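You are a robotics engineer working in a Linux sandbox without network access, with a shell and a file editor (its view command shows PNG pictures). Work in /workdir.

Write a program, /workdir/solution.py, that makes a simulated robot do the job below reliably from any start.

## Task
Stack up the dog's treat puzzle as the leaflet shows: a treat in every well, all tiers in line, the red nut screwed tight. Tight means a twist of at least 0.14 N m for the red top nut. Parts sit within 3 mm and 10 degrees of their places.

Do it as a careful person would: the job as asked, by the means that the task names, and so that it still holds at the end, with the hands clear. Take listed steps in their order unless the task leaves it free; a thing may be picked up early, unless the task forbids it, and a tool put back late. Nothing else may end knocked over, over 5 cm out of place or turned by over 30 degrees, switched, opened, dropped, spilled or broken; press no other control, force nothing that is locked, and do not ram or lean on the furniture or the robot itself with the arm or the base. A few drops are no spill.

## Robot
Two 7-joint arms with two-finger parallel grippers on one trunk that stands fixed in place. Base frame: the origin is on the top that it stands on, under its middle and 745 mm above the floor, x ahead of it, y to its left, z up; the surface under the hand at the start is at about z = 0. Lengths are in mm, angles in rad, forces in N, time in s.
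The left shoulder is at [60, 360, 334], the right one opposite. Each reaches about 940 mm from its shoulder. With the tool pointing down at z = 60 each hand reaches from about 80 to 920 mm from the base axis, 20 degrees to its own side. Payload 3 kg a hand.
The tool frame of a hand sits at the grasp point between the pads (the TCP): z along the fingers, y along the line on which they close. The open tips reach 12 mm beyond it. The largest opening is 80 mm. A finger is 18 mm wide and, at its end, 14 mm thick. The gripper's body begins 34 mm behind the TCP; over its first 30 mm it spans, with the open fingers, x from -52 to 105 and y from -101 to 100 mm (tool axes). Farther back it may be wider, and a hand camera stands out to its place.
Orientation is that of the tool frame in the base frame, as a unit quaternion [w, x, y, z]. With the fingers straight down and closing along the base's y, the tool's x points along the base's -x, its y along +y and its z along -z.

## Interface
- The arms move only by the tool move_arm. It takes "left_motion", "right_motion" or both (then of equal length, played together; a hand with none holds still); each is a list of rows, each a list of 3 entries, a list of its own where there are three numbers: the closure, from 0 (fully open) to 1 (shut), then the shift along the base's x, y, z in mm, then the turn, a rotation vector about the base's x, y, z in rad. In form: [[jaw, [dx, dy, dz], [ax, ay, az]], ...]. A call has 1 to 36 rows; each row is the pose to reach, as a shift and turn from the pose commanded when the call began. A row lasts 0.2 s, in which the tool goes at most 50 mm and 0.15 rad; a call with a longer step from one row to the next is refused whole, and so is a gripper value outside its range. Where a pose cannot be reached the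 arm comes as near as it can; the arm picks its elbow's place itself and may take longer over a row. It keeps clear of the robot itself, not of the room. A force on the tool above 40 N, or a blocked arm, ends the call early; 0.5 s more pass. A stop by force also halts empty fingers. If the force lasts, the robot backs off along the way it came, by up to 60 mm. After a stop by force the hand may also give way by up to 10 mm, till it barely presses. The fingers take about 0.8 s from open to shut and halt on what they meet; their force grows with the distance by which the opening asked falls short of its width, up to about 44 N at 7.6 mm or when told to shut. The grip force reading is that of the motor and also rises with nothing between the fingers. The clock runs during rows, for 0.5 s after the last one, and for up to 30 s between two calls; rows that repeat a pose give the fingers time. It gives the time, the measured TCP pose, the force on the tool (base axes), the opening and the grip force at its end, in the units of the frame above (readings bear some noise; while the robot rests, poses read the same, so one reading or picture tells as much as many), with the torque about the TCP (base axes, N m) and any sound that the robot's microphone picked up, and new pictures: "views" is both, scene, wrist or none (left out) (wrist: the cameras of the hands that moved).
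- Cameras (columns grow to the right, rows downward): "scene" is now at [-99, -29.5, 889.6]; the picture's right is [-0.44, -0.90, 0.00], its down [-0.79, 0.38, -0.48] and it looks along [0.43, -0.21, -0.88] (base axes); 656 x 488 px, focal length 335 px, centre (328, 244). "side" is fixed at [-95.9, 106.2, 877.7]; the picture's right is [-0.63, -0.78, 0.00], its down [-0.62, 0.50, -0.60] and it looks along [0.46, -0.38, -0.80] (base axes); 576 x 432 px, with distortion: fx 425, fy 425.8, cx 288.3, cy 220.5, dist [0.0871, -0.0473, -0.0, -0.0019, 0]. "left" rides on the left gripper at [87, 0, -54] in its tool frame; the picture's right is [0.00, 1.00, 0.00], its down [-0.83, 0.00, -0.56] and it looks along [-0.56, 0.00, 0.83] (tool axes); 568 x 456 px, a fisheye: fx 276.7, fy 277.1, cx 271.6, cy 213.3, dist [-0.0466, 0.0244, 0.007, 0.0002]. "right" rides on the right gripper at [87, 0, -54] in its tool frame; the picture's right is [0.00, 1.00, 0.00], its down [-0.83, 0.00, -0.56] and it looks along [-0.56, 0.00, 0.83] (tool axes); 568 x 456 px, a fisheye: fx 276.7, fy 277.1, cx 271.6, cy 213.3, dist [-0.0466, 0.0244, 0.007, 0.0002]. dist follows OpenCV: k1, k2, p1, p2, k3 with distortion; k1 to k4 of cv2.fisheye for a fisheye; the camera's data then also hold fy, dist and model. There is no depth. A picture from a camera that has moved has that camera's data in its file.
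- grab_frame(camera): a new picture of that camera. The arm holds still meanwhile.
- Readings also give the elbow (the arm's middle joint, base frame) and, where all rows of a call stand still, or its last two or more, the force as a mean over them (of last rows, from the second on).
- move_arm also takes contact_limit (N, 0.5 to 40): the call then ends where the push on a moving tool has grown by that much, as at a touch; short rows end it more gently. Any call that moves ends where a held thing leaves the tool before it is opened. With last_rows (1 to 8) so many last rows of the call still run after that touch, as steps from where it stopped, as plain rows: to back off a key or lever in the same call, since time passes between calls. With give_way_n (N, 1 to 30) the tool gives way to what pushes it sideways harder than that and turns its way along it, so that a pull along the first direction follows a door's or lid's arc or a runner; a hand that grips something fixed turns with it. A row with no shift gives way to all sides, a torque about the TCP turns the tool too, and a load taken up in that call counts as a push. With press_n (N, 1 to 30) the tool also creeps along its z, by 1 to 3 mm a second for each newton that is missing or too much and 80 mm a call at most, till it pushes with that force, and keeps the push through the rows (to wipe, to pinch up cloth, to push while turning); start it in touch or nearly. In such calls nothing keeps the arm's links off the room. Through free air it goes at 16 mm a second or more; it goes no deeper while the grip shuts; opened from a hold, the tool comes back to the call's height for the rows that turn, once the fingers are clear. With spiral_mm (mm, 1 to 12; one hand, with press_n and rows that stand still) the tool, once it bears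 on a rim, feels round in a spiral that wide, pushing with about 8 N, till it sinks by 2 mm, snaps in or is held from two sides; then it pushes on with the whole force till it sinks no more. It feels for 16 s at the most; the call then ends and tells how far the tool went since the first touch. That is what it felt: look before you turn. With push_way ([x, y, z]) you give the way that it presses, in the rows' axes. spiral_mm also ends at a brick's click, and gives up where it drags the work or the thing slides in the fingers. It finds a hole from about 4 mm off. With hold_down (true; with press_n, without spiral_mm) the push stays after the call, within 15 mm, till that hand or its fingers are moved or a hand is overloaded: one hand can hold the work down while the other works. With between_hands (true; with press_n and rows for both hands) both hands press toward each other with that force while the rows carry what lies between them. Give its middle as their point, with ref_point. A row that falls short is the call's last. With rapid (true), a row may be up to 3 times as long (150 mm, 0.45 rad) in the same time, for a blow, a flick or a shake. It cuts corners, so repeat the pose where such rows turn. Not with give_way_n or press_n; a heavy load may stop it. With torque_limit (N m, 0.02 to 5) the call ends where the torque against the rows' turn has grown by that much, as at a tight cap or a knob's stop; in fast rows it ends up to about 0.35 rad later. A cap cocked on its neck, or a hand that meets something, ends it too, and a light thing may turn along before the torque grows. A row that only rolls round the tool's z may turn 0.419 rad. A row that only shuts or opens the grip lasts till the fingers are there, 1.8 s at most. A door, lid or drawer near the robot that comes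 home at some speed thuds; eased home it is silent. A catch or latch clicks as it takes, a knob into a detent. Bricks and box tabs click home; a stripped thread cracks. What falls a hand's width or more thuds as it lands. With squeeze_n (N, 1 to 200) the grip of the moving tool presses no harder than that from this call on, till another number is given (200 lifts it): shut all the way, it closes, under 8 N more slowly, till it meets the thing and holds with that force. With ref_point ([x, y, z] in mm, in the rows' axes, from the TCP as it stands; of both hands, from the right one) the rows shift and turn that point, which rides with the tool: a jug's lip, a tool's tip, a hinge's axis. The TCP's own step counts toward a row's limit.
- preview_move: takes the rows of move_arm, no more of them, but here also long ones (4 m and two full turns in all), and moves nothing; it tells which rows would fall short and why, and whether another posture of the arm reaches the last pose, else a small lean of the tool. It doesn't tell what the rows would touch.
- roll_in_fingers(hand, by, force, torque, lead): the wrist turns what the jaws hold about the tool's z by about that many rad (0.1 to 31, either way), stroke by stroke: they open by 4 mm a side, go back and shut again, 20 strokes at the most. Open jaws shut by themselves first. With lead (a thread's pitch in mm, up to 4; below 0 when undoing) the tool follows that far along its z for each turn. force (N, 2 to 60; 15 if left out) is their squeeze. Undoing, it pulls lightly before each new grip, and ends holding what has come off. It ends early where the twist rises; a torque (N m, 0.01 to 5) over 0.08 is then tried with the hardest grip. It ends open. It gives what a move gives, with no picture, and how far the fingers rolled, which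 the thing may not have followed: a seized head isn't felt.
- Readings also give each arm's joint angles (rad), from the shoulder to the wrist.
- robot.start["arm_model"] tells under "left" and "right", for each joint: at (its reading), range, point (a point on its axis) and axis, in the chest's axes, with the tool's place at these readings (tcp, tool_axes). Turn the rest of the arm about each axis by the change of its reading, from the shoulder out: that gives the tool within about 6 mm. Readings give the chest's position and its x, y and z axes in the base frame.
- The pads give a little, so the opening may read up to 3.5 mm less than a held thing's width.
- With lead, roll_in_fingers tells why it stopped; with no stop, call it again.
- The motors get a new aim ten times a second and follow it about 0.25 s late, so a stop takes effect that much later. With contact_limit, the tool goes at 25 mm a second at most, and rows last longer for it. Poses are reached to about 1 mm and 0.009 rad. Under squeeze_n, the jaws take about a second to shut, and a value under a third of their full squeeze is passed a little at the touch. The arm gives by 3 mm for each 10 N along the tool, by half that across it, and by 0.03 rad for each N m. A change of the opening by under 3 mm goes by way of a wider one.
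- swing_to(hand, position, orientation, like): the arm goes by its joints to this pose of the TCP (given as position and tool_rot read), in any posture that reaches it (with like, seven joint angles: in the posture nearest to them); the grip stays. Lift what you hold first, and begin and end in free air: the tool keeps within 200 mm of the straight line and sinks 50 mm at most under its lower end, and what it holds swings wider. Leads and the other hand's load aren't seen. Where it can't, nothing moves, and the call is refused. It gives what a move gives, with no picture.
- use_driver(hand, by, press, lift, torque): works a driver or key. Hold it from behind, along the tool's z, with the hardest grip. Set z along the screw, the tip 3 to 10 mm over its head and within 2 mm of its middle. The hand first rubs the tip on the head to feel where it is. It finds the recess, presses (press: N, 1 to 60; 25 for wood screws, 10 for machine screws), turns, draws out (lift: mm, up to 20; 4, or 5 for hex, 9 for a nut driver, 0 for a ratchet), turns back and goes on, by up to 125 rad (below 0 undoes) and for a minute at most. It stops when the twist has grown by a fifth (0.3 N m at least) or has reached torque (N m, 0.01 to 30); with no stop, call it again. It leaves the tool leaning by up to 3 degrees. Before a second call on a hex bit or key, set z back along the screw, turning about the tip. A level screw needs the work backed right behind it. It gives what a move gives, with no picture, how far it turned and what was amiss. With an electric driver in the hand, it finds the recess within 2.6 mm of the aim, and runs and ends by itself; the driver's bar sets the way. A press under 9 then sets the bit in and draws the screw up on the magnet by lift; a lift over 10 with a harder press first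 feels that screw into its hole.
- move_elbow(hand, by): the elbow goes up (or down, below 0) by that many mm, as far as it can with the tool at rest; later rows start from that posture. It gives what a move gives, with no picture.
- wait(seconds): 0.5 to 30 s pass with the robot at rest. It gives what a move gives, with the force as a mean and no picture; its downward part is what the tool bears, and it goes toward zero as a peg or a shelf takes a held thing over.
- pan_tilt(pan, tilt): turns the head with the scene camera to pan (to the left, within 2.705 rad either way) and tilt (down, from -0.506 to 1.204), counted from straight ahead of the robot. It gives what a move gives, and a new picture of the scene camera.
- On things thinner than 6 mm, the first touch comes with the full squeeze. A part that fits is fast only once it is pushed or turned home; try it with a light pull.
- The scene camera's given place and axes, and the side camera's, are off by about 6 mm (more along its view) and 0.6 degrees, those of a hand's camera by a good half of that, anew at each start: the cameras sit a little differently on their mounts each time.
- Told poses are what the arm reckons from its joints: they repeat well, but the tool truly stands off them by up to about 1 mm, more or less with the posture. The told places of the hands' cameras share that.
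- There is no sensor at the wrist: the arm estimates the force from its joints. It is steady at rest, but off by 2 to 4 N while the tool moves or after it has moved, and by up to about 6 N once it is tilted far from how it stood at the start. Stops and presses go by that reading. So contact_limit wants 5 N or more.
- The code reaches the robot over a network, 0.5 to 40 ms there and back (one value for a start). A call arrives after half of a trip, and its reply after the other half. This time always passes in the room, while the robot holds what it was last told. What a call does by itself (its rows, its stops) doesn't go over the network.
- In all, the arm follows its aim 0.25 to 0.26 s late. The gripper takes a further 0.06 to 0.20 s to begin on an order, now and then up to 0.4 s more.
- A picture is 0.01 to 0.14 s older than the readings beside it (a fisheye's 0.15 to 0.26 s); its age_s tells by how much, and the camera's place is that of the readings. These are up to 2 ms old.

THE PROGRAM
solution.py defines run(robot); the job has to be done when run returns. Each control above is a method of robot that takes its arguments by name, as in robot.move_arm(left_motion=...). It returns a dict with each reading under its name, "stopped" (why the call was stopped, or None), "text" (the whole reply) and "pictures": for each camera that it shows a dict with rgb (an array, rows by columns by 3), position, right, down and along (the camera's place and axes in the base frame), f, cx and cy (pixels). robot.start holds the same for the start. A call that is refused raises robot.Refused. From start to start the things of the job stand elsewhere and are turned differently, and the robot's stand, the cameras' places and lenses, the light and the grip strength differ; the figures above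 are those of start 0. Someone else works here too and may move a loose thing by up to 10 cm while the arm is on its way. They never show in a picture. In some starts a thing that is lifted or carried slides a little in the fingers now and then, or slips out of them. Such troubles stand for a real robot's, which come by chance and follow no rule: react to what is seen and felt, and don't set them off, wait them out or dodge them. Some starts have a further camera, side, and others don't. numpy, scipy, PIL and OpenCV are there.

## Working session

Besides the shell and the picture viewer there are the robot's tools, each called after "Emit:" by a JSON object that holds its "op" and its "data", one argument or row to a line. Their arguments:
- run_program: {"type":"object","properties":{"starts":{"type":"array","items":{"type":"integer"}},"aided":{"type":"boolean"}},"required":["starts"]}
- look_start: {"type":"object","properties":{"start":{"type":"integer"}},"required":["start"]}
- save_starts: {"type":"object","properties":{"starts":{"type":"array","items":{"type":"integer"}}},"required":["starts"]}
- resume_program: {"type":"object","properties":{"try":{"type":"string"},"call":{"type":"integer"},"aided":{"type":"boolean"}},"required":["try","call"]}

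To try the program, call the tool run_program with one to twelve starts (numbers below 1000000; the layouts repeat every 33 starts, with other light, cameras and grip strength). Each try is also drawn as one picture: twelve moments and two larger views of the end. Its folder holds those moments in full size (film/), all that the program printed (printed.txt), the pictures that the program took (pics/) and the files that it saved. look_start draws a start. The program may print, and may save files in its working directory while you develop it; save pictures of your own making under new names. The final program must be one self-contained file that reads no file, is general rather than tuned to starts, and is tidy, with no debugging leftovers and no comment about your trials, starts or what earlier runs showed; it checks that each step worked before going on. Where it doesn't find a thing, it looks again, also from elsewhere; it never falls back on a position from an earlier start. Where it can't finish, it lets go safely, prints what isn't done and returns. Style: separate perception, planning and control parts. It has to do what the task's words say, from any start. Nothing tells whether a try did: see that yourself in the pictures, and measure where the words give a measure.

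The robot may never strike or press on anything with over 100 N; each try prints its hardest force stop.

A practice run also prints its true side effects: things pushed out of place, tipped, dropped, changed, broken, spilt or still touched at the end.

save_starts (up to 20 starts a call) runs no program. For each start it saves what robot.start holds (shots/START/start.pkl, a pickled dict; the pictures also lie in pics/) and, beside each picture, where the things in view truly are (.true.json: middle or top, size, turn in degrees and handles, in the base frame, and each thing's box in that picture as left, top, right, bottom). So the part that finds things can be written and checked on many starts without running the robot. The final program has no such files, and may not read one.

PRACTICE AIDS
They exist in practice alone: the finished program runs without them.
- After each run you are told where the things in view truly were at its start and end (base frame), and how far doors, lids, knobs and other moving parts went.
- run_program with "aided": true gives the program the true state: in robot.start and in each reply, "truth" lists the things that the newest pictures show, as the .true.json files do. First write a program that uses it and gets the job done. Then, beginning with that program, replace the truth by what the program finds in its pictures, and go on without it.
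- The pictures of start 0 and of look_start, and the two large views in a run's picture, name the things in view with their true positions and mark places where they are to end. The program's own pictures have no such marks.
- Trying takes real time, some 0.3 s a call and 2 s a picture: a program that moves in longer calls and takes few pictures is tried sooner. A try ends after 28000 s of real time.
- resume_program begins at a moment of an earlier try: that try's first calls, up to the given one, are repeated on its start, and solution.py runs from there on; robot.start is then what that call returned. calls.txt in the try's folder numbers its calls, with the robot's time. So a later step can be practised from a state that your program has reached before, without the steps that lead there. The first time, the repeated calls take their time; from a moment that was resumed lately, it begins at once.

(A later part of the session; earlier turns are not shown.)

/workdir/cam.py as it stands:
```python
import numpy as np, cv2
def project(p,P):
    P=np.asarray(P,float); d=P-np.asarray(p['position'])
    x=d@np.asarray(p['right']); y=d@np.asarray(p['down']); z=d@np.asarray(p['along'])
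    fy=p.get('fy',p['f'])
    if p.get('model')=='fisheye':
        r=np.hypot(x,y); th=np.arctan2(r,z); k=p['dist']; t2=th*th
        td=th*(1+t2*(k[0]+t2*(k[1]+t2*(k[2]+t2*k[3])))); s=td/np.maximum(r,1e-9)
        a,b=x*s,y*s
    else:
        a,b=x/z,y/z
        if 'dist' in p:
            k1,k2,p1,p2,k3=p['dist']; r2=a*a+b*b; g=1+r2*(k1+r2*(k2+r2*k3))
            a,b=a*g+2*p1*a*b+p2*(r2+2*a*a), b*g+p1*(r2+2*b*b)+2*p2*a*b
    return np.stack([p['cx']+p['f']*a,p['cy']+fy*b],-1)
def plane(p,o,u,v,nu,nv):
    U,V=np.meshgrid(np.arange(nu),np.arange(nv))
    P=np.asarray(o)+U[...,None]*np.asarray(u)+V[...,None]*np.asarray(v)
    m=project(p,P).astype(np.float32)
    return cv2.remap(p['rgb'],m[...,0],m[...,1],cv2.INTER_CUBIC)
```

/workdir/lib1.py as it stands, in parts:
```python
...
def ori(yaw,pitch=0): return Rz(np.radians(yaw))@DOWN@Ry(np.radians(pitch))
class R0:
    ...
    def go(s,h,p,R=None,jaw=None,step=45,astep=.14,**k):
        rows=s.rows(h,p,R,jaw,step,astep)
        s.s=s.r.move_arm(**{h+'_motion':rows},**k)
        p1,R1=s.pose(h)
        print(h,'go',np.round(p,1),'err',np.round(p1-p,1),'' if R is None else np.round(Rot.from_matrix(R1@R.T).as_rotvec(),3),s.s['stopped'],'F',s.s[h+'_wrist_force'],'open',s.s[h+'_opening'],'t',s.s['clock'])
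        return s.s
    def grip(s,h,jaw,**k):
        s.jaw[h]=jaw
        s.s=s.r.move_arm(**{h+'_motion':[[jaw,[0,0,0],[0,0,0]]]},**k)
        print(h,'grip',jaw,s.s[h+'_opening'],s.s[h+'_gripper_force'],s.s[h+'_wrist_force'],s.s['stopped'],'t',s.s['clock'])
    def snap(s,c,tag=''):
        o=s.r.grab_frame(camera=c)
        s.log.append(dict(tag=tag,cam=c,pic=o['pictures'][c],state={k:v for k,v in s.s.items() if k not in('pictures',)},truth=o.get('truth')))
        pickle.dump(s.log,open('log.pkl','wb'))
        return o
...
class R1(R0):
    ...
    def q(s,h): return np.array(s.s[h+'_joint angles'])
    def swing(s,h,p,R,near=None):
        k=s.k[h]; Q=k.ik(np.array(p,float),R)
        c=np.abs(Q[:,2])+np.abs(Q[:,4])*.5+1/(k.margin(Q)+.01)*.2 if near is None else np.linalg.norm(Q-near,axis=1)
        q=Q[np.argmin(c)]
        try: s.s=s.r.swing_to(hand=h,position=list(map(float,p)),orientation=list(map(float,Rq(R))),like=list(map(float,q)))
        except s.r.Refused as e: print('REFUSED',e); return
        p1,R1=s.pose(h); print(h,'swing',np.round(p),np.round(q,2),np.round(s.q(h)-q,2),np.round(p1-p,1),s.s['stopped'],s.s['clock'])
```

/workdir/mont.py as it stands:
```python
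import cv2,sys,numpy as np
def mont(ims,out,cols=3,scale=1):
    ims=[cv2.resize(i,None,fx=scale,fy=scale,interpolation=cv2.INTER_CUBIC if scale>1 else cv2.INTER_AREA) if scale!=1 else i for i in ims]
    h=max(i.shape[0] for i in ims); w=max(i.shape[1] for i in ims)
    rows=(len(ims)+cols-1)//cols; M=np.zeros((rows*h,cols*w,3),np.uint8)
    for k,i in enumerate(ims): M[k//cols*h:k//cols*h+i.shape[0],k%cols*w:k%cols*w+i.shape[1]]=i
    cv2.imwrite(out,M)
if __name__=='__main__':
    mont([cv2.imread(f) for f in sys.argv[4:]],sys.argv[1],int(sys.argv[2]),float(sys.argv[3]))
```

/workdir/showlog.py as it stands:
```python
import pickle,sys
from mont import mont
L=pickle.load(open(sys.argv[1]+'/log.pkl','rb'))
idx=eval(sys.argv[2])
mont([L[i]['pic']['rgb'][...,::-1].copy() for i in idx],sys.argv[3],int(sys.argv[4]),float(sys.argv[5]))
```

View /workdir/v/a.png

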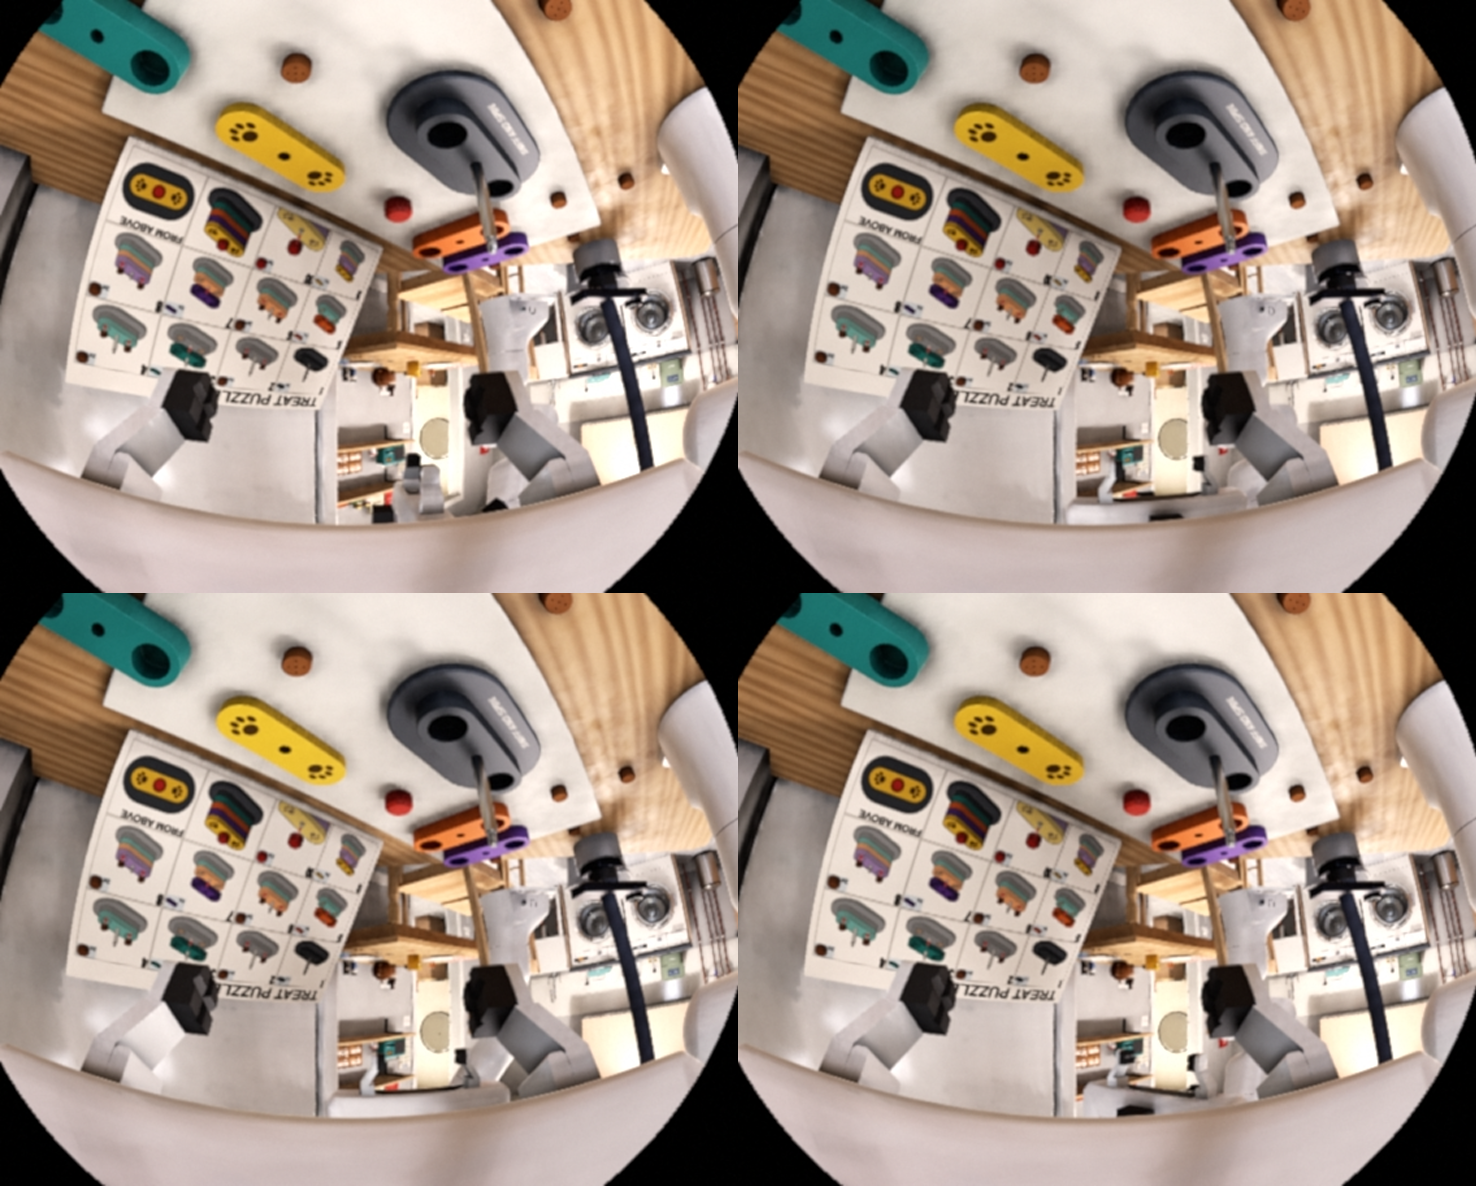

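View /workdir/v/b.png

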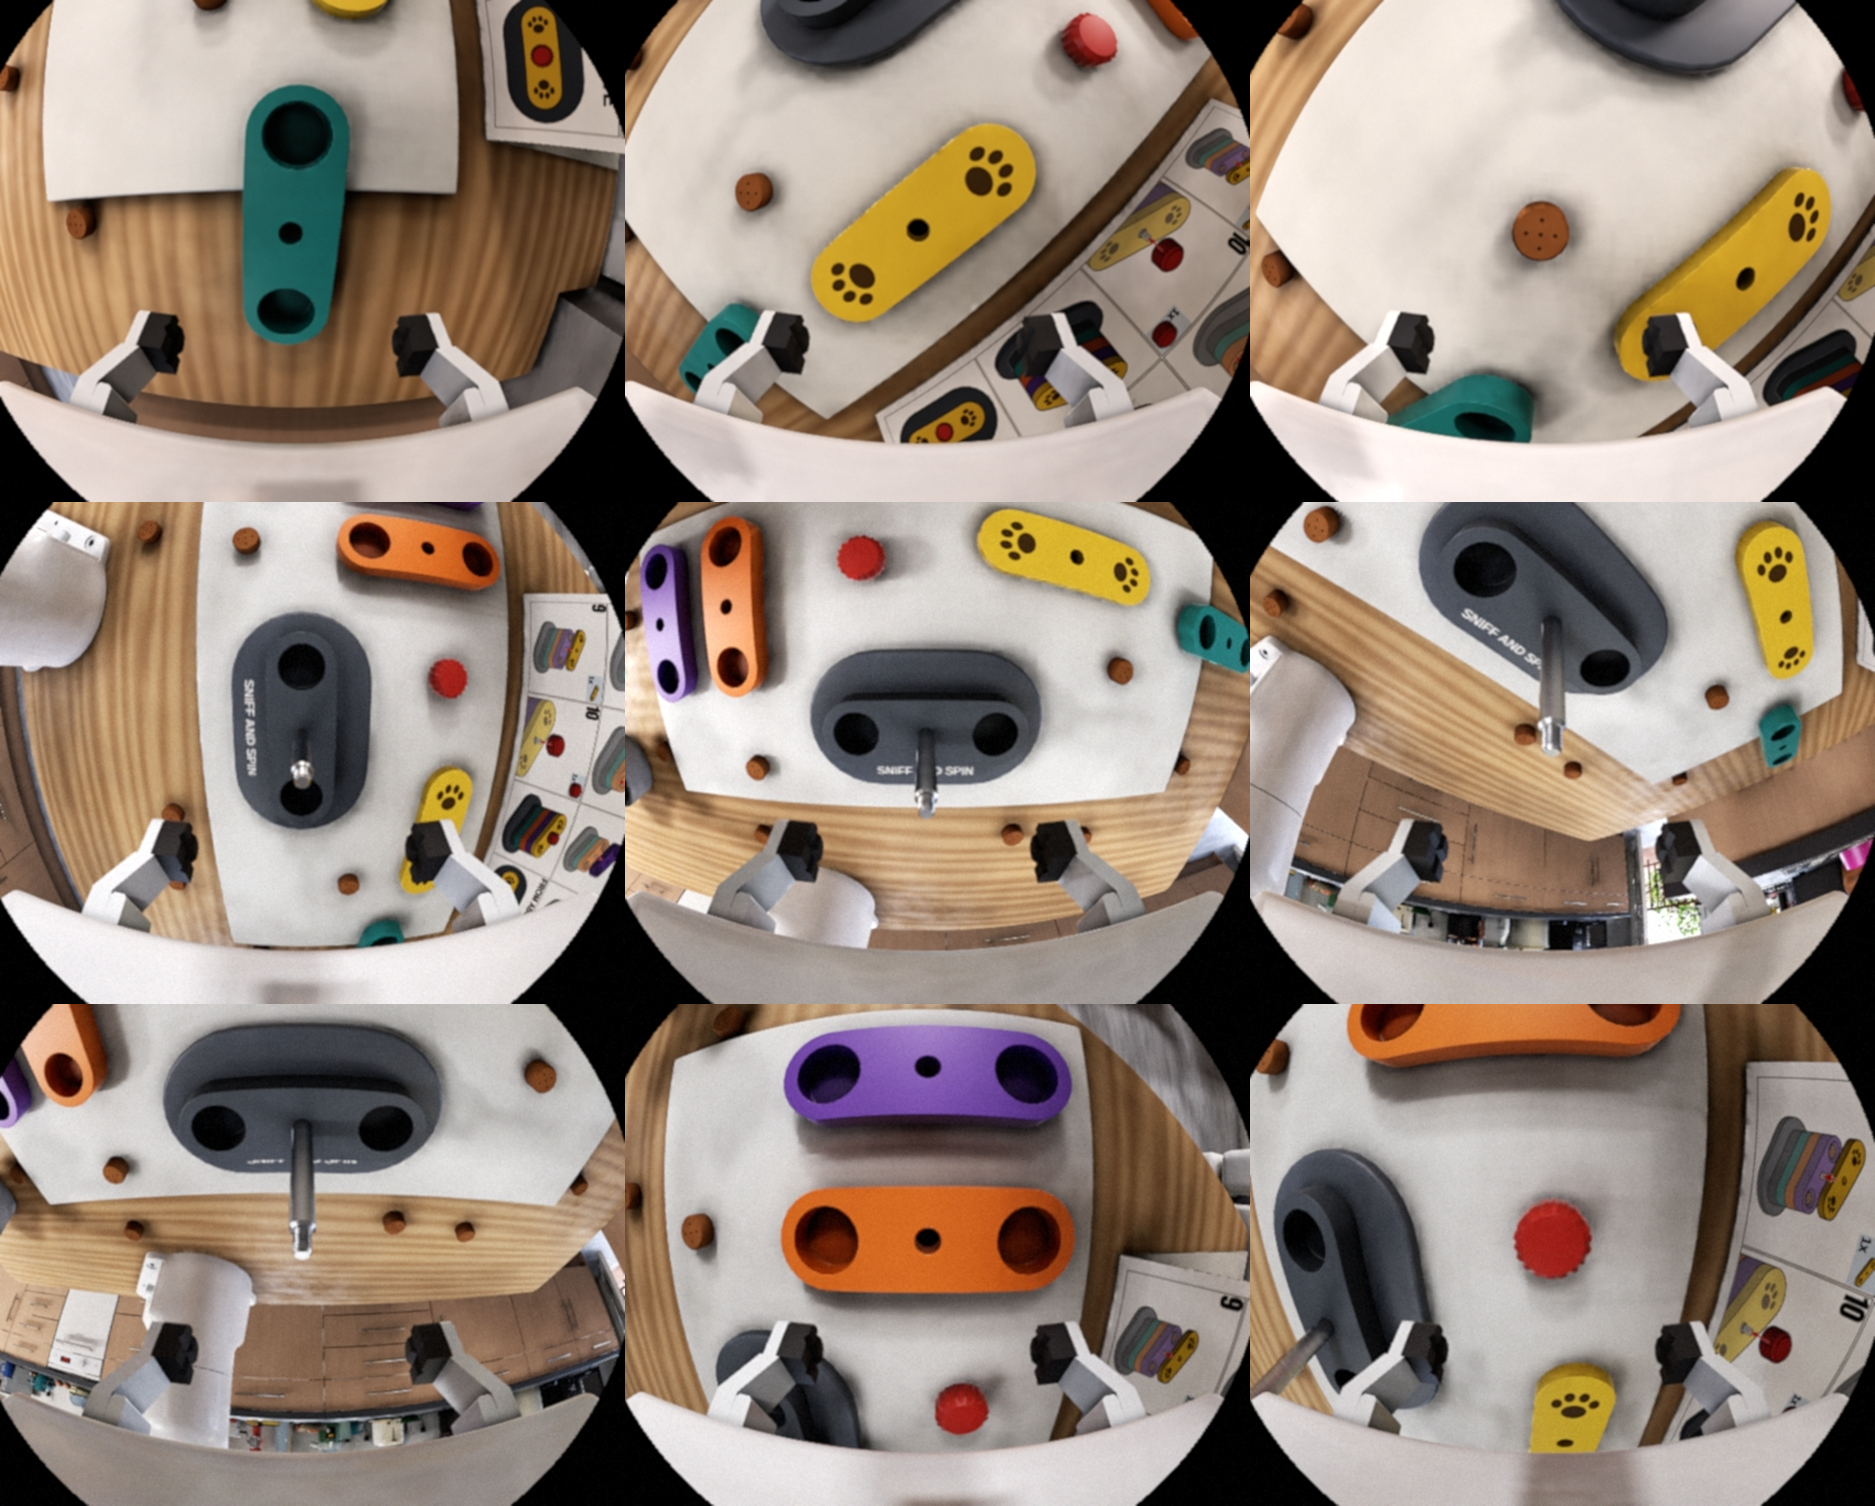

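```bash
cd /workdir; cat > geo1.py <<'E'
import pickle,numpy as np,cv2
from cam import *; from mont import mont
L=pickle.load(open('runs/005_start0/log.pkl','rb'))
def grid(im,s,step=10):
    im=im.copy(); h,w=im.shape[:2]
    for k in range(-20,21):
        x=int(w/2+k*step*s); y=int(h/2+k*step*s)
        cv2.line(im,(x,0),(x,12 if k%5 else 24),(0,0,255),1); cv2.line(im,(0,y),(12 if k%5 else 24,y),(0,0,255),1)
    return im
def top(i,c,yaw,w,h,s=5):
    a=np.radians(yaw); u=np.array([np.cos(a),np.sin(a),0]); v=np.array([np.sin(a),-np.cos(a),0])
    return grid(plane(L[i]['pic'],np.array(c)-u*w/2-v*h/2,u/s,v/s,w*s,h*s),s)[...,::-1]
def vert(i,c,w,h,s=10):
    d=np.array(c)-L[i]['pic']['position']; d[2]=0; d/=np.linalg.norm(d); u=np.array([d[1],-d[0],0]); v=np.array([0,0,-1.])
    return grid(plane(L[i]['pic'],np.array(c)-u*w/2-v*h/2,u/s,v/s,w*s,h*s),s)[...,::-1]
mont([top(12,[318,-71,32],-135,180,80),top(5,[544,-247,24],130,180,80),top(7,[357,-265,40],-45,180,80),np.hstack([vert(10,[357,-265,120.],30,40),vert(9,[357,-265,120.],30,40),top(14,[417,-137,32],0,50,66,6)[:400].repeat(1,0)[np.arange(400)%396]])],'v/a.png',2)
E
python3 geo1.py
```

```text
(no output)
```

View /workdir/v/a.png

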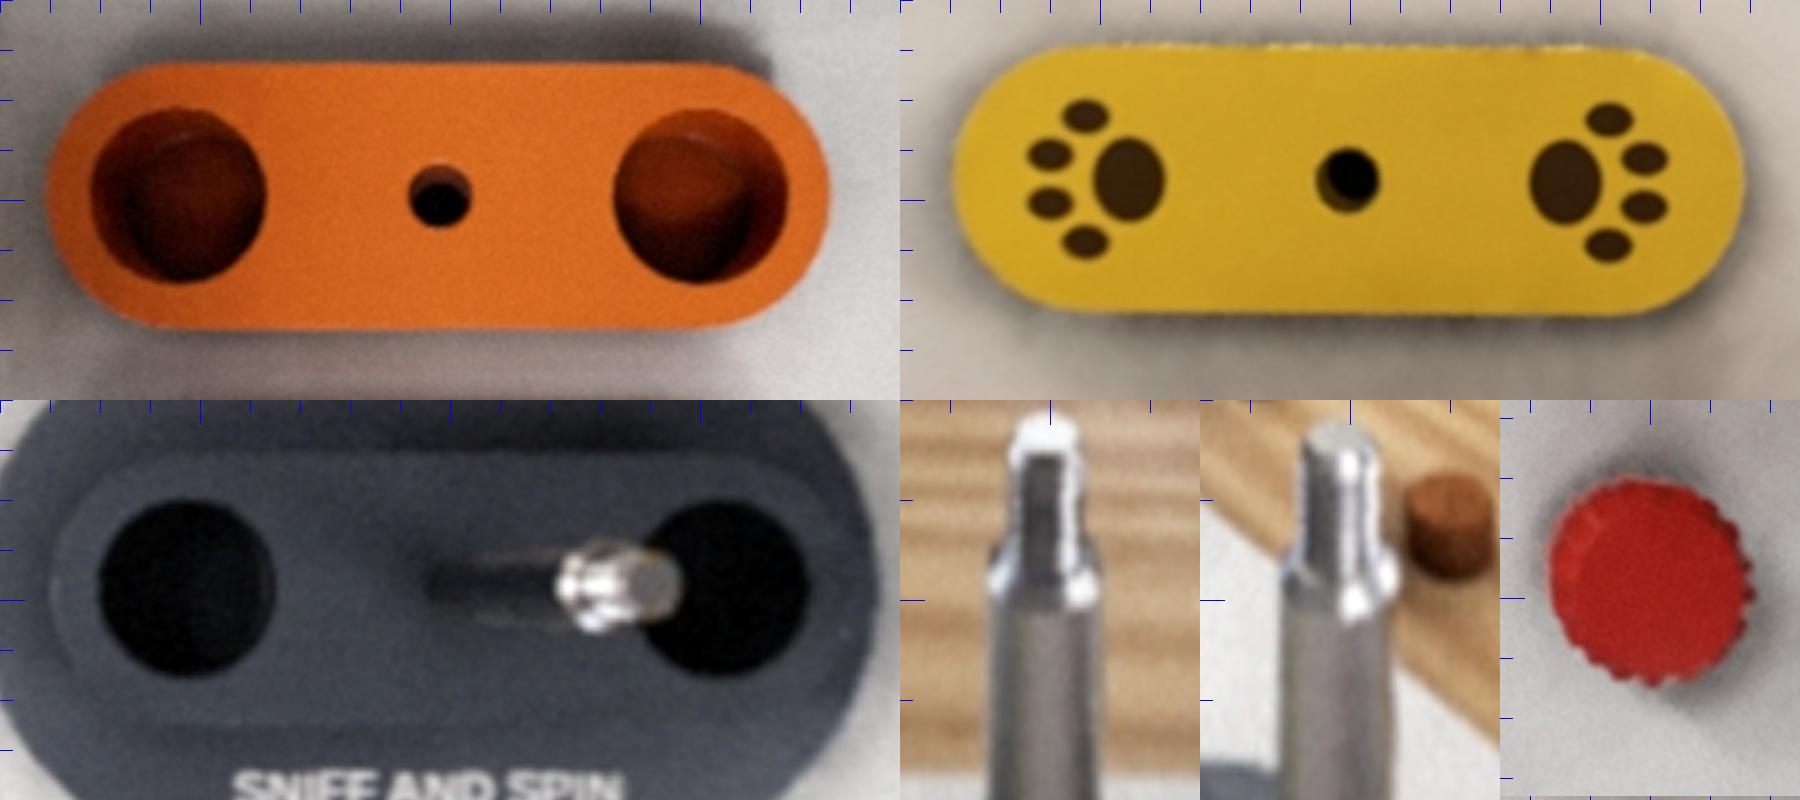

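```bash
cd /workdir; cat >> lib1.py <<'E'
def tr(r,name,near=None):
    T=[t for t in r.r.grab_frame(camera='side')['truth'] if name in t['name']]
    if near is not None: T=sorted(T,key=lambda t:np.linalg.norm(np.array(t['centre'][:2])-near[:2]))[:1]
    for t in T: print('  TRUE',t['name'],t['centre'],t['yaw'],t['tilt'],t['foot_top_z'])
E
cat lib1.py > solution.py; cat >> solution.py <<'E'
def run(robot):
    r=R1(robot); A=np.array
    def look(h,t,yaw,pitch,dist,tag):
        R=ori(yaw,pitch); al=R@np.array([-.562,0,.827]); cam=np.array(t)-al*dist
        r.swing(h,cam-R@np.array([87,0,-54]),R); r.snap(h,tag)
    r.swing('left',[450,-100,330],ori(0))
    look('right',[450,-100,390],90,-57,290,'hand')
    r.swing('left',[450,-100,330],ori(-90)); r.snap('right','hand')
    r.swing('left',[450,-100,330],ori(-170)); r.snap('right','hand')
    r.swing('left',[450,-100,330],ori(-265)); r.snap('right','hand')
    r.swing('right',[560,-480,260],ori(0))
    B=A([357.,-265,0]); u=A([.7071,-.7071,0]); Z=A([0,0,1.])
    def report(h): print('   ',r.s[h+'_position'],r.s[h+'_wrist_force'],r.s[h+'_moment'],r.q(h),[k for k in r.s if 'sound' in k or 'hear' in k])
    def treat(h,p,yaw,side,top):
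        p=A(p,float); r.swing(h,p+Z*100,ori(yaw)); r.go(h,p+Z*50,ori(yaw),jaw=.4); r.snap(h,'pre')
        r.go(h,p+Z*(7.5-7+12),ori(yaw),step=20); r.snap(h,'at'); r.grip(h,1,squeeze_n=6); r.go(h,p+Z*170,ori(yaw)); r.snap(h,'held')
        w=B+u*53*side; R=ori(135 if side>0 else -45)
        r.swing(h,w+Z*185,R); r.go(h,w+Z*(top+40),R); report(h); r.snap(h,'above'); r.go(h,w+Z*(top+13.5),R,contact_limit=6); report(h)
        r.grip(h,.55); r.go(h,w+Z*(top+45),R); r.snap(h,'in'); r.go(h,w+Z*190,R); tr(r,'treat',w)
    treat('left',[204,-180,17.5],-45,-1,42)
    r.swing('left',[330,0,330],ori(0))
    treat('right',[520,-353,17.5],90,1,42)
    def tier(h,c,yaw,tilt,off,side,top,th,name):
        R=ori(yaw,tilt); p=A(c,float)+R[:,0]*off-R[:,2]*(th/2-5)
        r.swing(h,p+Z*110,R); r.go(h,p+Z*50,R,jaw=0); r.go(h,p,R,step=20); r.snap(h,'at'); r.grip(h,1,squeeze_n=200); report(h); r.go(h,p+Z*170,R); report(h); r.snap(h,'held'); tr(r,name)
        R=ori(135 if side>0 else -45); w=B+R[:,0]*off+Z*(th-5)
        r.swing(h,w+Z*165,R); r.go(h,w+Z*143,R); r.snap(h,'above'); report(h); tr(r,name)
        r.go(h,w+Z*(top-2),R,contact_limit=8); report(h); print(r.s['text'][-300:]); r.snap(h,'down'); tr(r,name)
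        r.grip(h,0); r.go(h,w+Z*190,R); tr(r,name); tr(r,'base')
    tier('right',[665,-424,19],131,-6,50,1,42,22,'teal')
    treat('right',[386,-509,7.5],90,1,64)
    r.swing('right',[560,-480,260],ori(0))
    tier('left',[318,-71,21],45,0,48,-1,64,22,'orange')
    tier('left',[255,-7,21],45,0,45,-1,86,22,'purple')
    tier('left',[544,-247,17],-50,0,0,-1,108,14,'yellow')
    r.snap('scene')
E
```

```text
(no output)
```

Emit:
{"op": "run_program", "data": {
  "starts": [0],
  "aided": true
}}

```text
start 0: the program ran to its end; ended at 138 s after 140 calls; force stops 5, the hardest at 40 N; side effects: none; picture: runs/006_start0/film.png
truly, at the start (base frame, mm): teal puzzle tier middle [665.0, -424.0, 19.0], turned -49.0 degrees; orange puzzle tier middle [318.0, -71.0, 21.0], turned -135.0 degrees; purple puzzle tier middle [255.0, -7.0, 21.0], turned -135.0 degrees; yellow puzzle cover middle [544.0, -247.0, 17.0], turned 130.0 degrees; round dog treat middle [109.0, -230.0, 8.0], turned 94.0 degrees; round dog treat middle [204.0, -180.0, 18.0], turned -38.0 degrees; round dog treat middle [329.0, -431.0, 8.0], turned -3.0 degrees; round dog treat middle [549.0, -537.0, 8.0], turned -50.0 degrees; round dog treat middle [98.0, -61.0, 8.0], turned -103.0 degrees; round dog treat middle [520.0, -353.0, 18.0], turned -95.0 degrees; round dog treat middle [203.0, 71.0, 8.0], turned -164.0 degrees; round dog treat middle [386.0, -509.0, 8.0], turned 159.0 degrees; red top nut middle [417.0, -137.0, 21.0], turned -88.0 degrees; puzzle leaflet middle [639.0, -68.0, 133.0], turned -45.0 degrees; puzzle base middle [357.0, -265.0, 74.0], turned -45.0 degrees; white toy board middle [400.0, -223.0, 5.0], turned -45.0 degrees
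truly, at the end (base frame, mm): teal puzzle tier middle [357.0, -265.0, 55.0], turned -46.0 degrees; orange puzzle tier middle [369.0, -92.0, 21.0], turned -142.0 degrees; purple puzzle tier middle [357.0, -265.0, 77.0], turned 135.0 degrees; yellow puzzle cover middle [357.0, -265.0, 95.0], turned 135.0 degrees; round dog treat middle [109.0, -230.0, 8.0], turned 94.0 degrees; round dog treat middle [329.0, -431.0, 8.0], turned -3.0 degrees; round dog treat middle [549.0, -537.0, 8.0], turned -50.0 degrees; round dog treat middle [98.0, -61.0, 8.0], turned -103.0 degrees; round dog treat middle [203.0, 71.0, 8.0], turned -164.0 degrees; red top nut middle [417.0, -137.0, 21.0], turned -88.0 degrees; puzzle base middle [357.0, -265.0, 74.0], turned -45.0 degrees; white toy board middle [400.0, -223.0, 5.0], turned -45.0 degrees; puzzle leaflet middle [639.0, -68.0, 133.0], turned -45.0 degrees
 t 123.5
  TRUE purple puzzle tier [357.0, -265.0, 77.0] 135.0 0 [66.0, 88.0]
  TRUE puzzle base [357.0, -265.0, 74.0] -45.0 0 [10.0, 137.0]
left swing [ 544. -247.  129.] [ 0.92  0.99 -0.04  1.06  0.04  1.09  0.01] [ 0.01 -0.   -0.02  0.    0.02  0.   -0.01] [-0.3  0.3  0.2] None 125.4
left go [ 544. -247.   69.] err [ 0.3  0.1 -0.3] [ 0.002 -0.001  0.002] None F [0.2, -1.4, 2.3] open 79.6 t 126.3
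left go [ 544. -247.   19.] err [-0.1 -0.2  3.2] [ 0.002 -0.001  0.002] stopped in row 3 (left hand): the force on the tool passed its limit at 40 N (the readings are from after the stop); the commanded pose is now the measured one F [0.7, -1.3, 0.9] open 79.6 t 127.7
left grip 1 53.4 43.3 [-0.2, -0.8, 0.4] None t 129.5
    [543.9, -247.2, 22.2] [-0.2, -0.8, 0.4] [0.15, -0.1, -0.01] [ 0.925  1.189 -0.047  0.977  0.049  0.977  0.009] []
left go [ 544. -247.  189.] err [-0.4  0.2  0.1] [ 0.002 -0.001  0.002] None F [0.6, -2.0, 0.4] open 53.4 t 131.0
    [543.6, -246.8, 189.1] [0.6, -2.0, 0.4] [0.21, 0.14, 0.0] [ 0.922  0.915 -0.04   1.035  0.031  1.192  0.014] []
  TRUE yellow puzzle cover [543.0, -247.0, 184.0] 130.0 0 [177.0, 191.0]
left swing [ 357. -265.  174.] [ 1.12  0.61  0.01  1.61 -0.01  0.92  0.35] [-0.02 -0.    0.02 -0.   -0.01  0.    0.  ] [0.1 0.3 0.3] None 132.7
left go [ 357. -265.  152.] err [-0.3 -0.3 -0.1] [-0.002 -0.004  0.004] None F [-0.8, -2.9, 1.8] open 53.4 t 133.4
    [356.7, -265.3, 151.9] [-0.8, -2.9, 1.8] [0.43, 0.0, 0.07] [ 1.107  0.639  0.026  1.62  -0.023  0.881  0.36 ] []
  TRUE yellow puzzle cover [356.0, -265.0, 146.0] 135.0 0 [139.0, 153.0]
left go [ 357. -265.  115.] err [ 0.1  0.  -0.4] [-0.001 -0.002  0.004] None F [0.7, -2.1, 0.9] open 53.4 t 135.5
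    [357.1, -265.0, 114.6] [0.7, -2.1, 0.9] [0.21, 0.14, 0.09] [ 1.105  0.7    0.028  1.621 -0.028  0.819  0.361] []
37, 2.281, 0.002, 0.871, -0.239]
right_elbow: [137.1, -379.0, 651.0]
left joints allow a turn about the tool's z of: [4.363, -2.094]
chest position: [-0.1, -0.0, 334.0]
chest axes: [[1.0, 0.0, 0.0], [0.0, 1.0, 0.0], [0.0, 0.0, 1.0]]
head pan, tilt: [-0.45, 1.073]
stops so far: 5, the hardest at 40 N
  TRUE yellow puzzle cover [357.0, -265.0, 109.0] 135.0 0 [102.0, 116.0]
left grip 0 79.9 0.2 [-0.2, -2.0, 1.7] None t 136.6
left go [ 357. -265.  199.] err [-0.1  1.   0.3] [-0.003 -0.003 -0.003] None F [-0.6, -0.9, 0.3] open 79.9 t 137.5
  TRUE yellow puzzle cover [357.0, -265.0, 95.0] 135.0 0 [88.0, 102.0]
  TRUE puzzle base [357.0, -265.0, 74.0] -45.0 0 [10.0, 137.0]
```

```bash
cd /workdir; sed -e 's/ (the readings are from after the stop); the commanded pose is now the measured one//' runs/006_start0/printed.txt | grep -v -E '^(chest|head|right_elbow|left_elbow|left joints|right joints|[0-9])' | cut -c1-200 | sed -n 6,110p; python3 showlog.py runs/006_start0 'range(4)' v/a.png 2 1.3
```

```text
right swing [ 560 -480  260] [ 0.09 -0.01 -0.32  2.28 -0.    0.87 -0.23] [-0.11  0.    0.11 -0.    0.    0.   -0.01] [0.3 0.  0.4] None 15.9
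left swing [ 204. -180.  118.] [ 1.28  0.37  0.03  2.19 -0.02  0.58  0.54] [-0.03  0.    0.03 -0.   -0.01  0.    0.  ] [ 0.2  0.1 -0.4] None 21.9
left go [ 204.  -180.    67.5] err [-0.1 -0.6  0. ] [-0.002 -0.004  0.006] None F [-0.7, 1.7, 2.6] open 47.9 t 22.8
left go [ 204. -180.   30.] err [-0.2  0.9  0.1] [ 0.005  0.002 -0.003] None F [1.4, 0.3, 2.0] open 47.9 t 23.7
left grip 1 22.8 4.8 [1.3, 0.5, 0.2] None t 27.5
left go [ 204.  -180.   187.5] err [ 0.  -0.1  0.3] [ 0.  0. -0.] None F [0.2, -0.6, -0.8] open 22.8 t 28.8
left swing [ 320. -228.  185.] [ 1.1   0.45  0.07  1.84 -0.04  0.85  0.39] [ 0.01  0.   -0.01  0.    0.01  0.   -0.01] [-0.3 -0.4  0. ] None 30.1
left go [ 319.5 -227.5   82. ] err [ 1.3 -0.2 10. ] [-0.001 -0.002 -0.003] stopped in row 3 (left hand): the force on the tool passed its limit at 40 N F [0.5, 0.2, 3.6] open 22.8 t 31.4
    [320.8, -227.7, 92.0] [0.5, 0.2, 3.6] [0.0, 0.06, 0.01] [ 1.105  0.613  0.051  1.85  -0.047  0.679  0.394] []
left go [ 319.5 -227.5   55.5] err [ 1.3 -0.3 36.4] [-0.001 -0.002 -0.003] stopped in row 1 (left hand): the force on the tool changed by as much as was asked; the commanded pose now lies on the row's
    [320.8, -227.8, 91.9] [2.2, -1.8, 1.7] [0.09, 0.14, -0.06] [ 1.105  0.613  0.052  1.85  -0.049  0.679  0.396] []
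left grip 0.55 36.0 0.0 [0.0, -1.4, 1.4] None t 33.8
left go [ 319.5 -227.5   87. ] err [ 1.6 -1.1  4. ] [-0.012 -0.014 -0.003] None F [1.2, 1.2, 8.5] open 36.0 t 34.5
left go [ 319.5 -227.5  190. ] err [-2.1  1.1 -5.1] [0.015 0.011 0.006] None F [2.2, -2.2, -0.6] open 36.0 t 35.7
  TRUE round dog treat [319.0, -228.0, 34.0] -38.0 0 [26.0, 41.0]
left swing [330   0 330] [ 0.91 -0.29  0.02  2.39  0.01  1.04  0.92] [ 0.04 -0.   -0.04  0.   -0.01 -0.    0.01] [-0.2  0.1  0.2] None 37.6
right swing [ 520. -353.  118.] [ 0.11  0.15 -0.09  2.53  0.03  0.45 -1.58] [-0.08 -0.    0.07  0.   -0.03 -0.    0.02] [-0.2 -0.1 -0.1] None 40.1
right go [ 520.  -353.    67.5] err [ 0.6 -0.1  0.5] [ 0.001  0.004 -0.003] None F [-1.0, -0.3, 0.0] open 47.9 t 41.0
right go [ 520. -353.   30.] err [-0.7  0.5 -0.6] [-0.003  0.    -0.003] None F [-1.1, -0.1, 0.6] open 47.9 t 41.9
right grip 1 22.8 4.8 [-0.8, -0.3, -0.5] None t 45.0
right go [ 520.  -353.   187.5] err [-1.  -0.2 -0.1] [-0.001  0.001  0.006] None F [0.3, 0.7, 0.1] open 22.8 t 46.3
right swing [ 394. -302.  185.] [ 0.13 -0.37  0.04  2.9   0.03  0.61 -2.2 ] [ 0.03  0.   -0.03 -0.   -0.01 -0.    0.01] [ 0.   0.4 -0.3] None 47.9
right go [ 394.5 -302.5   82. ] err [-0.1 -0.   9.7] [ 0.003  0.003 -0.   ] stopped in row 3 (right hand): the force on the tool passed its limit at 40 N F [0.1, -0.4, 0.5] open 22.8 t 49.2
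    [394.4, -302.5, 91.7] [0.1, -0.4, 0.5] [0.11, -0.09, -0.06] [ 0.171 -0.014  0.     2.908  0.016  0.25  -2.199] []
right go [ 394.5 -302.5   55.5] err [-0.4  0.1 35.7] [ 0.008  0.01  -0.   ] stopped in row 1 (right hand): the force on the tool changed by as much as was asked; the commanded pose now lies on the row
    [394.1, -302.4, 91.2] [-0.8, 0.4, 2.3] [0.23, -0.02, -0.14] [ 0.173 -0.012  0.     2.906  0.037  0.255 -2.218] []
right grip 0.55 36.0 0.1 [-0.4, -0.5, 0.2] None t 51.5
right go [ 394.5 -302.5   87. ] err [0.  0.4 4.3] [0.01  0.004 0.004] None F [-2.7, -1.0, 11.4] open 36.0 t 52.2
right go [ 394.5 -302.5  190. ] err [-0.2 -0.7 -4.3] [-0.019 -0.005 -0.005] None F [-0.6, 1.6, -0.1] open 36.0 t 53.4
  TRUE round dog treat [393.0, -302.0, 34.0] -50.0 0 [26.0, 41.0]
right swing [ 698. -462.  130.] [-0.22  0.58  0.05  1.76  0.05  0.88 -2.49] [-0.01  0.    0.01 -0.   -0.01  0.    0.  ] [ 0.3 -0.6  0.2] None 56.0
right go [ 698.  -462.    69.7] err [-0.   0.1  0.1] [-0.002  0.004  0.001] None F [-1.0, -0.7, 1.0] open 79.6 t 57.4
right go [ 698.  -462.    19.7] err [0.3 0.5 0.1] [ 0.005 -0.006  0.   ] None F [0.0, 0.5, 1.2] open 79.6 t 58.5
right grip 1 53.4 44.0 [0.2, 0.5, 0.8] None t 60.5
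    [698.1, -461.5, 19.5] [0.2, 0.5, 0.8] [0.1, 0.01, -0.05] [-0.234  0.798  0.07   1.723  0.03   0.702 -2.494] []
right go [ 698.  -462.   189.7] err [-1.   0.  -0.1] [ 0.004 -0.003  0.   ] None F [-0.1, 1.0, -1.9] open 53.4 t 61.8
    [697.0, -462.0, 189.6] [-0.1, 1.0, -1.9] [0.07, 0.08, -0.12] [-0.264  0.489  0.099  1.751  0.028  0.983 -2.475] []
  TRUE teal puzzle tier [664.0, -425.0, 189.0] -49.0 6 [169.0, 209.0]
right swing [ 392. -300.  182.] [ 0.22 -0.37 -0.05  2.9  -0.03  0.6  -2.16] [ 0.02  0.   -0.02 -0.   -0.02  0.01  0.01] [-0.2 -0.2  0. ] None 64.4
right go [ 392.4 -300.4  160. ] err [ 0.1 -0.5  0.2] [ 0.004 -0.002 -0.005] None F [0.0, -0.4, 0.4] open 53.4 t 65.1
    [392.5, -300.9, 160.2] [0.0, -0.4, 0.4] [0.16, -0.09, -0.08] [ 0.243 -0.291 -0.079  2.916 -0.04   0.515 -2.149] []
  TRUE teal puzzle tier [357.0, -265.0, 154.0] -46.0 1 [143.0, 166.0]
right go [ 392.4 -300.4   57. ] err [ 0.1  0.4 34.6] [ 0.004  0.    -0.007] stopped in row 3 (right hand): the force on the tool changed by as much as was asked; the commanded pose now lies on the row
    [392.5, -300.0, 91.6] [-0.4, -1.9, 1.2] [0.08, 0.02, -0.08] [ 0.269 -0.017 -0.091  2.915  0.014  0.243 -2.185] []
stops so far: 2, the hardest at 40 N
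stopped in row 3 (right hand): the force on the tool changed by as much as was asked; the commanded pose now lies on the row's line, as far along as the tool got
  TRUE teal puzzle tier [357.0, -265.0, 86.0] -46.0 1 [74.0, 97.0]
right grip 0 79.6 0.0 [-0.2, -0.8, 0.9] None t 69.8
right go [ 392.4 -300.4  207. ] err [-0.6 -0.1 -0.5] [-0.005 -0.002  0.004] None F [-0.1, 0.9, -0.5] open 79.6 t 70.9
  TRUE teal puzzle tier [357.0, -265.0, 55.0] -46.0 0 [44.0, 66.0]
  TRUE puzzle base [357.0, -265.0, 74.0] -45.0 0 [10.0, 137.0]
right swing [ 386. -509.  108.] [-0.58 -0.04  0.16  2.86  0.02  0.32 -2.01] [ 0.03 -0.   -0.03 -0.    0.    0.   -0.  ] [-0.3 -0.2  0. ] None 73.0
right go [ 386.  -509.    57.5] err [ 0.6 -0.1 -0.2] [-0.001 -0.004  0.   ] None F [0.3, -0.4, 0.5] open 47.6 t 73.9
right go [ 386. -509.   20.] err [0.5 0.7 0.1] [ 0.003  0.003 -0.001] None F [-0.1, 0.4, 0.7] open 47.6 t 74.8
right grip 1 22.4 7.7 [-0.4, 0.2, 0.1] None t 77.4
right go [ 386.  -509.   177.5] err [-0.2  0.6 -0.3] [-0.001 -0.001  0.   ] None F [-0.8, -1.3, -0.5] open 22.4 t 78.7
right swing [ 394. -302.  185.] [ 0.13 -0.37  0.04  2.9   0.03  0.61 -2.2 ] [ 0.02 -0.   -0.01 -0.   -0.01  0.    0.01] [-0.3  0.6  0.1] None 80.7
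right go [ 394.5 -302.5  104. ] err [ 0.4 -1.  -0.1] [ 0.002  0.004 -0.002] None F [-1.2, 0.7, 0.4] open 22.4 t 81.6
    [394.9, -303.5, 103.9] [-1.2, 0.7, 0.4] [0.01, -0.11, -0.02] [ 0.152 -0.066  0.017  2.913  0.01   0.298 -2.194] []
right go [ 394.5 -302.5   77.5] err [ 0.4  0.8 14.1] [ 0.008  0.003 -0.   ] stopped in row 1 (right hand): the force on the tool passed its limit at 40 N F [-1.2, 0.4, 0.5] open 22.4 t 83.0
    [394.9, -301.7, 91.6] [-1.2, 0.4, 0.5] [0.05, -0.18, -0.02] [ 0.155 -0.01   0.021  2.908  0.03   0.246 -2.21 ] []
right grip 0.55 35.7 0.1 [-1.3, 0.7, 0.4] None t 84.1
right go [ 394.5 -302.5  109. ] err [ 0.  -0.2 -0.8] [-0.007 -0.001 -0.   ] None F [-1.1, -0.3, -0.4] open 35.7 t 84.8
right go [ 394.5 -302.5  190. ] err [ 0.  -0.2  0.9] [ 0.003 -0.003 -0.   ] None F [-1.1, -0.1, 0.5] open 35.7 t 85.8
  TRUE round dog treat [395.0, -302.0, 56.0] -155.0 0 [48.0, 63.0]
right swing [ 560 -480  260] [ 0.09 -0.01 -0.32  2.28 -0.    0.87 -0.23] [-0.09  0.    0.08  0.    0.01 -0.   -0.  ] [ 0.  -0.5 -0.2] None 89.1
left swing [ 284. -105.  137.] [ 1.2   0.23 -0.08  2.34  0.03  0.57  1.88] [-0.01  0.    0.02 -0.   -0.01  0.    0.01] [ 0.1 -0.4 -0.3] None 91.1
left go [ 284.1 -104.9   77. ] err [-0.1  0.8  0.3] [-0.003  0.003 -0.001] None F [-0.7, -2.0, 1.1] open 79.9 t 92.5
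left go [ 284.1 -104.9   27. ] err [ 0.7 -2.9 14.3] [-0.031 -0.035  0.005] stopped in row 3 (left hand): the force on the tool passed its limit at 40 N F [-2.6, 1.5, 3.7] open 79.9 t 93.9
left grip 1 0.0 33.3 [-1.5, -4.2, 7.3] None t 95.5
    [285.0, -108.2, 43.4] [-1.5, -4.2, 7.3] [0.31, -0.18, -0.11] [ 1.251  0.468 -0.106  2.328  0.124  0.311  1.827] []
left go [ 284.1 -104.9  197. ] err [-0.2  0.8 -2.4] [ 0.005 -0.002  0.002] None F [0.9, -0.5, 0.0] open 0.0 t 96.8
    [283.9, -104.1, 194.6] [0.9, -0.5, 0.0] [0.03, 0.07, -0.02] [ 1.285  0.108 -0.162  2.327  0.019  0.714  1.895] []
  TRUE orange puzzle tier [369.0, -92.0, 21.0] -142.0 0 [10.0, 32.0]
left swing [ 323. -231.  182.] [ 1.2   0.47 -0.06  1.82  0.03  0.85  0.35] [-0.    0.    0.    0.   -0.01 -0.    0.01] [-0.4 -0.1 -0.4] None 99.6
left go [ 323.1 -231.1  160. ] err [0.3 0.3 0.1] [ 0.002  0.004 -0.   ] None F [0.7, -1.3, 0.1] open 0.0 t 100.3
    [323.4, -230.8, 160.1] [0.7, -1.3, 0.1] [0.04, 0.14, 0.08] [ 1.194  0.501 -0.045  1.829  0.035  0.815  0.342] []
  TRUE orange puzzle tier [369.0, -92.0, 21.0] -142.0 0 [10.0, 32.0]
left go [ 323.1 -231.1   79. ] err [ 0.4 -0.5 12.7] [-0.002 -0.006 -0.   ] stopped in row 2 (left hand): the force on the tool changed by as much as was asked; the commanded pose now lies on the row's
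    [323.5, -231.6, 91.7] [-1.7, -0.6, 1.4] [0.07, -0.12, -0.06] [ 1.187  0.623 -0.037  1.833  0.03   0.682  0.349] []
 334.0]
stops so far: 4, the hardest at 40 N
stopped in row 2 (left hand): the force on the tool changed by as much as was asked; the commanded pose now lies on the row's line, as far along as the tool got
  TRUE orange puzzle tier [369.0, -92.0, 21.0] -142.0 0 [10.0, 32.0]
left grip 0 79.9 0.1 [-0.2, -0.6, 1.0] None t 105.5
left go [ 323.1 -231.1  207. ] err [-0.6  0.5 -0.5] [-0.001 -0.002 -0.   ] None F [-0.3, -0.2, 0.6] open 79.9 t 106.6
  TRUE orange puzzle tier [369.0, -92.0, 21.0] -142.0 0 [10.0, 32.0]
  TRUE puzzle base [357.0, -265.0, 74.0] -45.0 0 [10.0, 137.0]
left swing [223. -39. 137.] [ 1.78  0.04 -0.59  2.63  0.05  0.48  1.93] [-0.14 -0.    0.13  0.   -0.   -0.    0.  ] [ 0.   0.2 -0.4] None 109.5
left go [223.2 -38.8  77. ] err [ 0.5 -0.3  0.3] [-0.003 -0.003 -0.001] None F [0.2, -1.1, 2.5] open 79.9 t 110.4
left go [223.2 -38.8  27. ] err [-0.1  0.2 -0.1] [ 0.001 -0.002 -0.001] None F [-0.3, -0.6, 0.9] open 79.9 t 111.5
left grip 1 53.4 44.1 [0.3, -0.9, 0.3] None t 113.2
    [223.0, -38.6, 27.3] [0.3, -0.9, 0.3] [0.27, -0.04, 0.13] [ 1.529  0.398 -0.25   2.566  0.466  0.209  1.623] []
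left go [223.2 -38.8 197. ] err [-0.4  0.6 -0.7] [ 0.006  0.002 -0.001] None F [-1.4, -1.3, -1.3] open 53.4 t 114.5
    [222.8, -38.2, 196.3] [-1.4, -1.3, -1.3] [0.03, -0.05, 0.05] [ 1.7   -0.141 -0.529  2.606 -0.113  0.665  2.049] []
  TRUE purple puzzle tier [254.0, -7.0, 190.0] -135.0 0 [179.0, 202.0]
left swing [ 325. -233.  182.] [ 1.2   0.47 -0.05  1.81  0.03  0.86  0.35] [ 0.04  0.   -0.05  0.    0.02 -0.   -0.01] [ 0.1  0.1 -0.8] None 117.5
left go [ 325.2 -233.2  160. ] err [-0.6 -0.1  1. ] [-0.002 -0.004 -0.005] None F [0.1, -0.4, 0.4] open 53.4 t 118.2
    [324.6, -233.3, 161.0] [0.1, -0.4, 0.4] [0.11, 0.09, 0.08] [ 1.234  0.506 -0.091  1.82   0.058  0.815  0.325] []
  TRUE purple puzzle tier [356.0, -265.0, 155.0] 135.0 0 [143.0, 166.0]
left go [ 325.2 -233.2  101. ] err [0.3 0.5 0.1] [0.004 0.005 0.004] None F [-0.9, -1.0, 1.2] open 53.4 t 121.2
    [325.5, -232.7, 101.1] [-0.9, -1.0, 1.2] [0.21, -0.05, 0.04] [ 1.218  0.614 -0.073  1.813  0.07   0.723  0.323] []
stops so far: 4, the hardest at 40 N
  TRUE purple puzzle tier [357.0, -265.0, 94.0] 135.0 1 [83.0, 106.0]
left grip 0 79.6 0.1 [-0.3, -1.3, 1.6] None t 122.4
```

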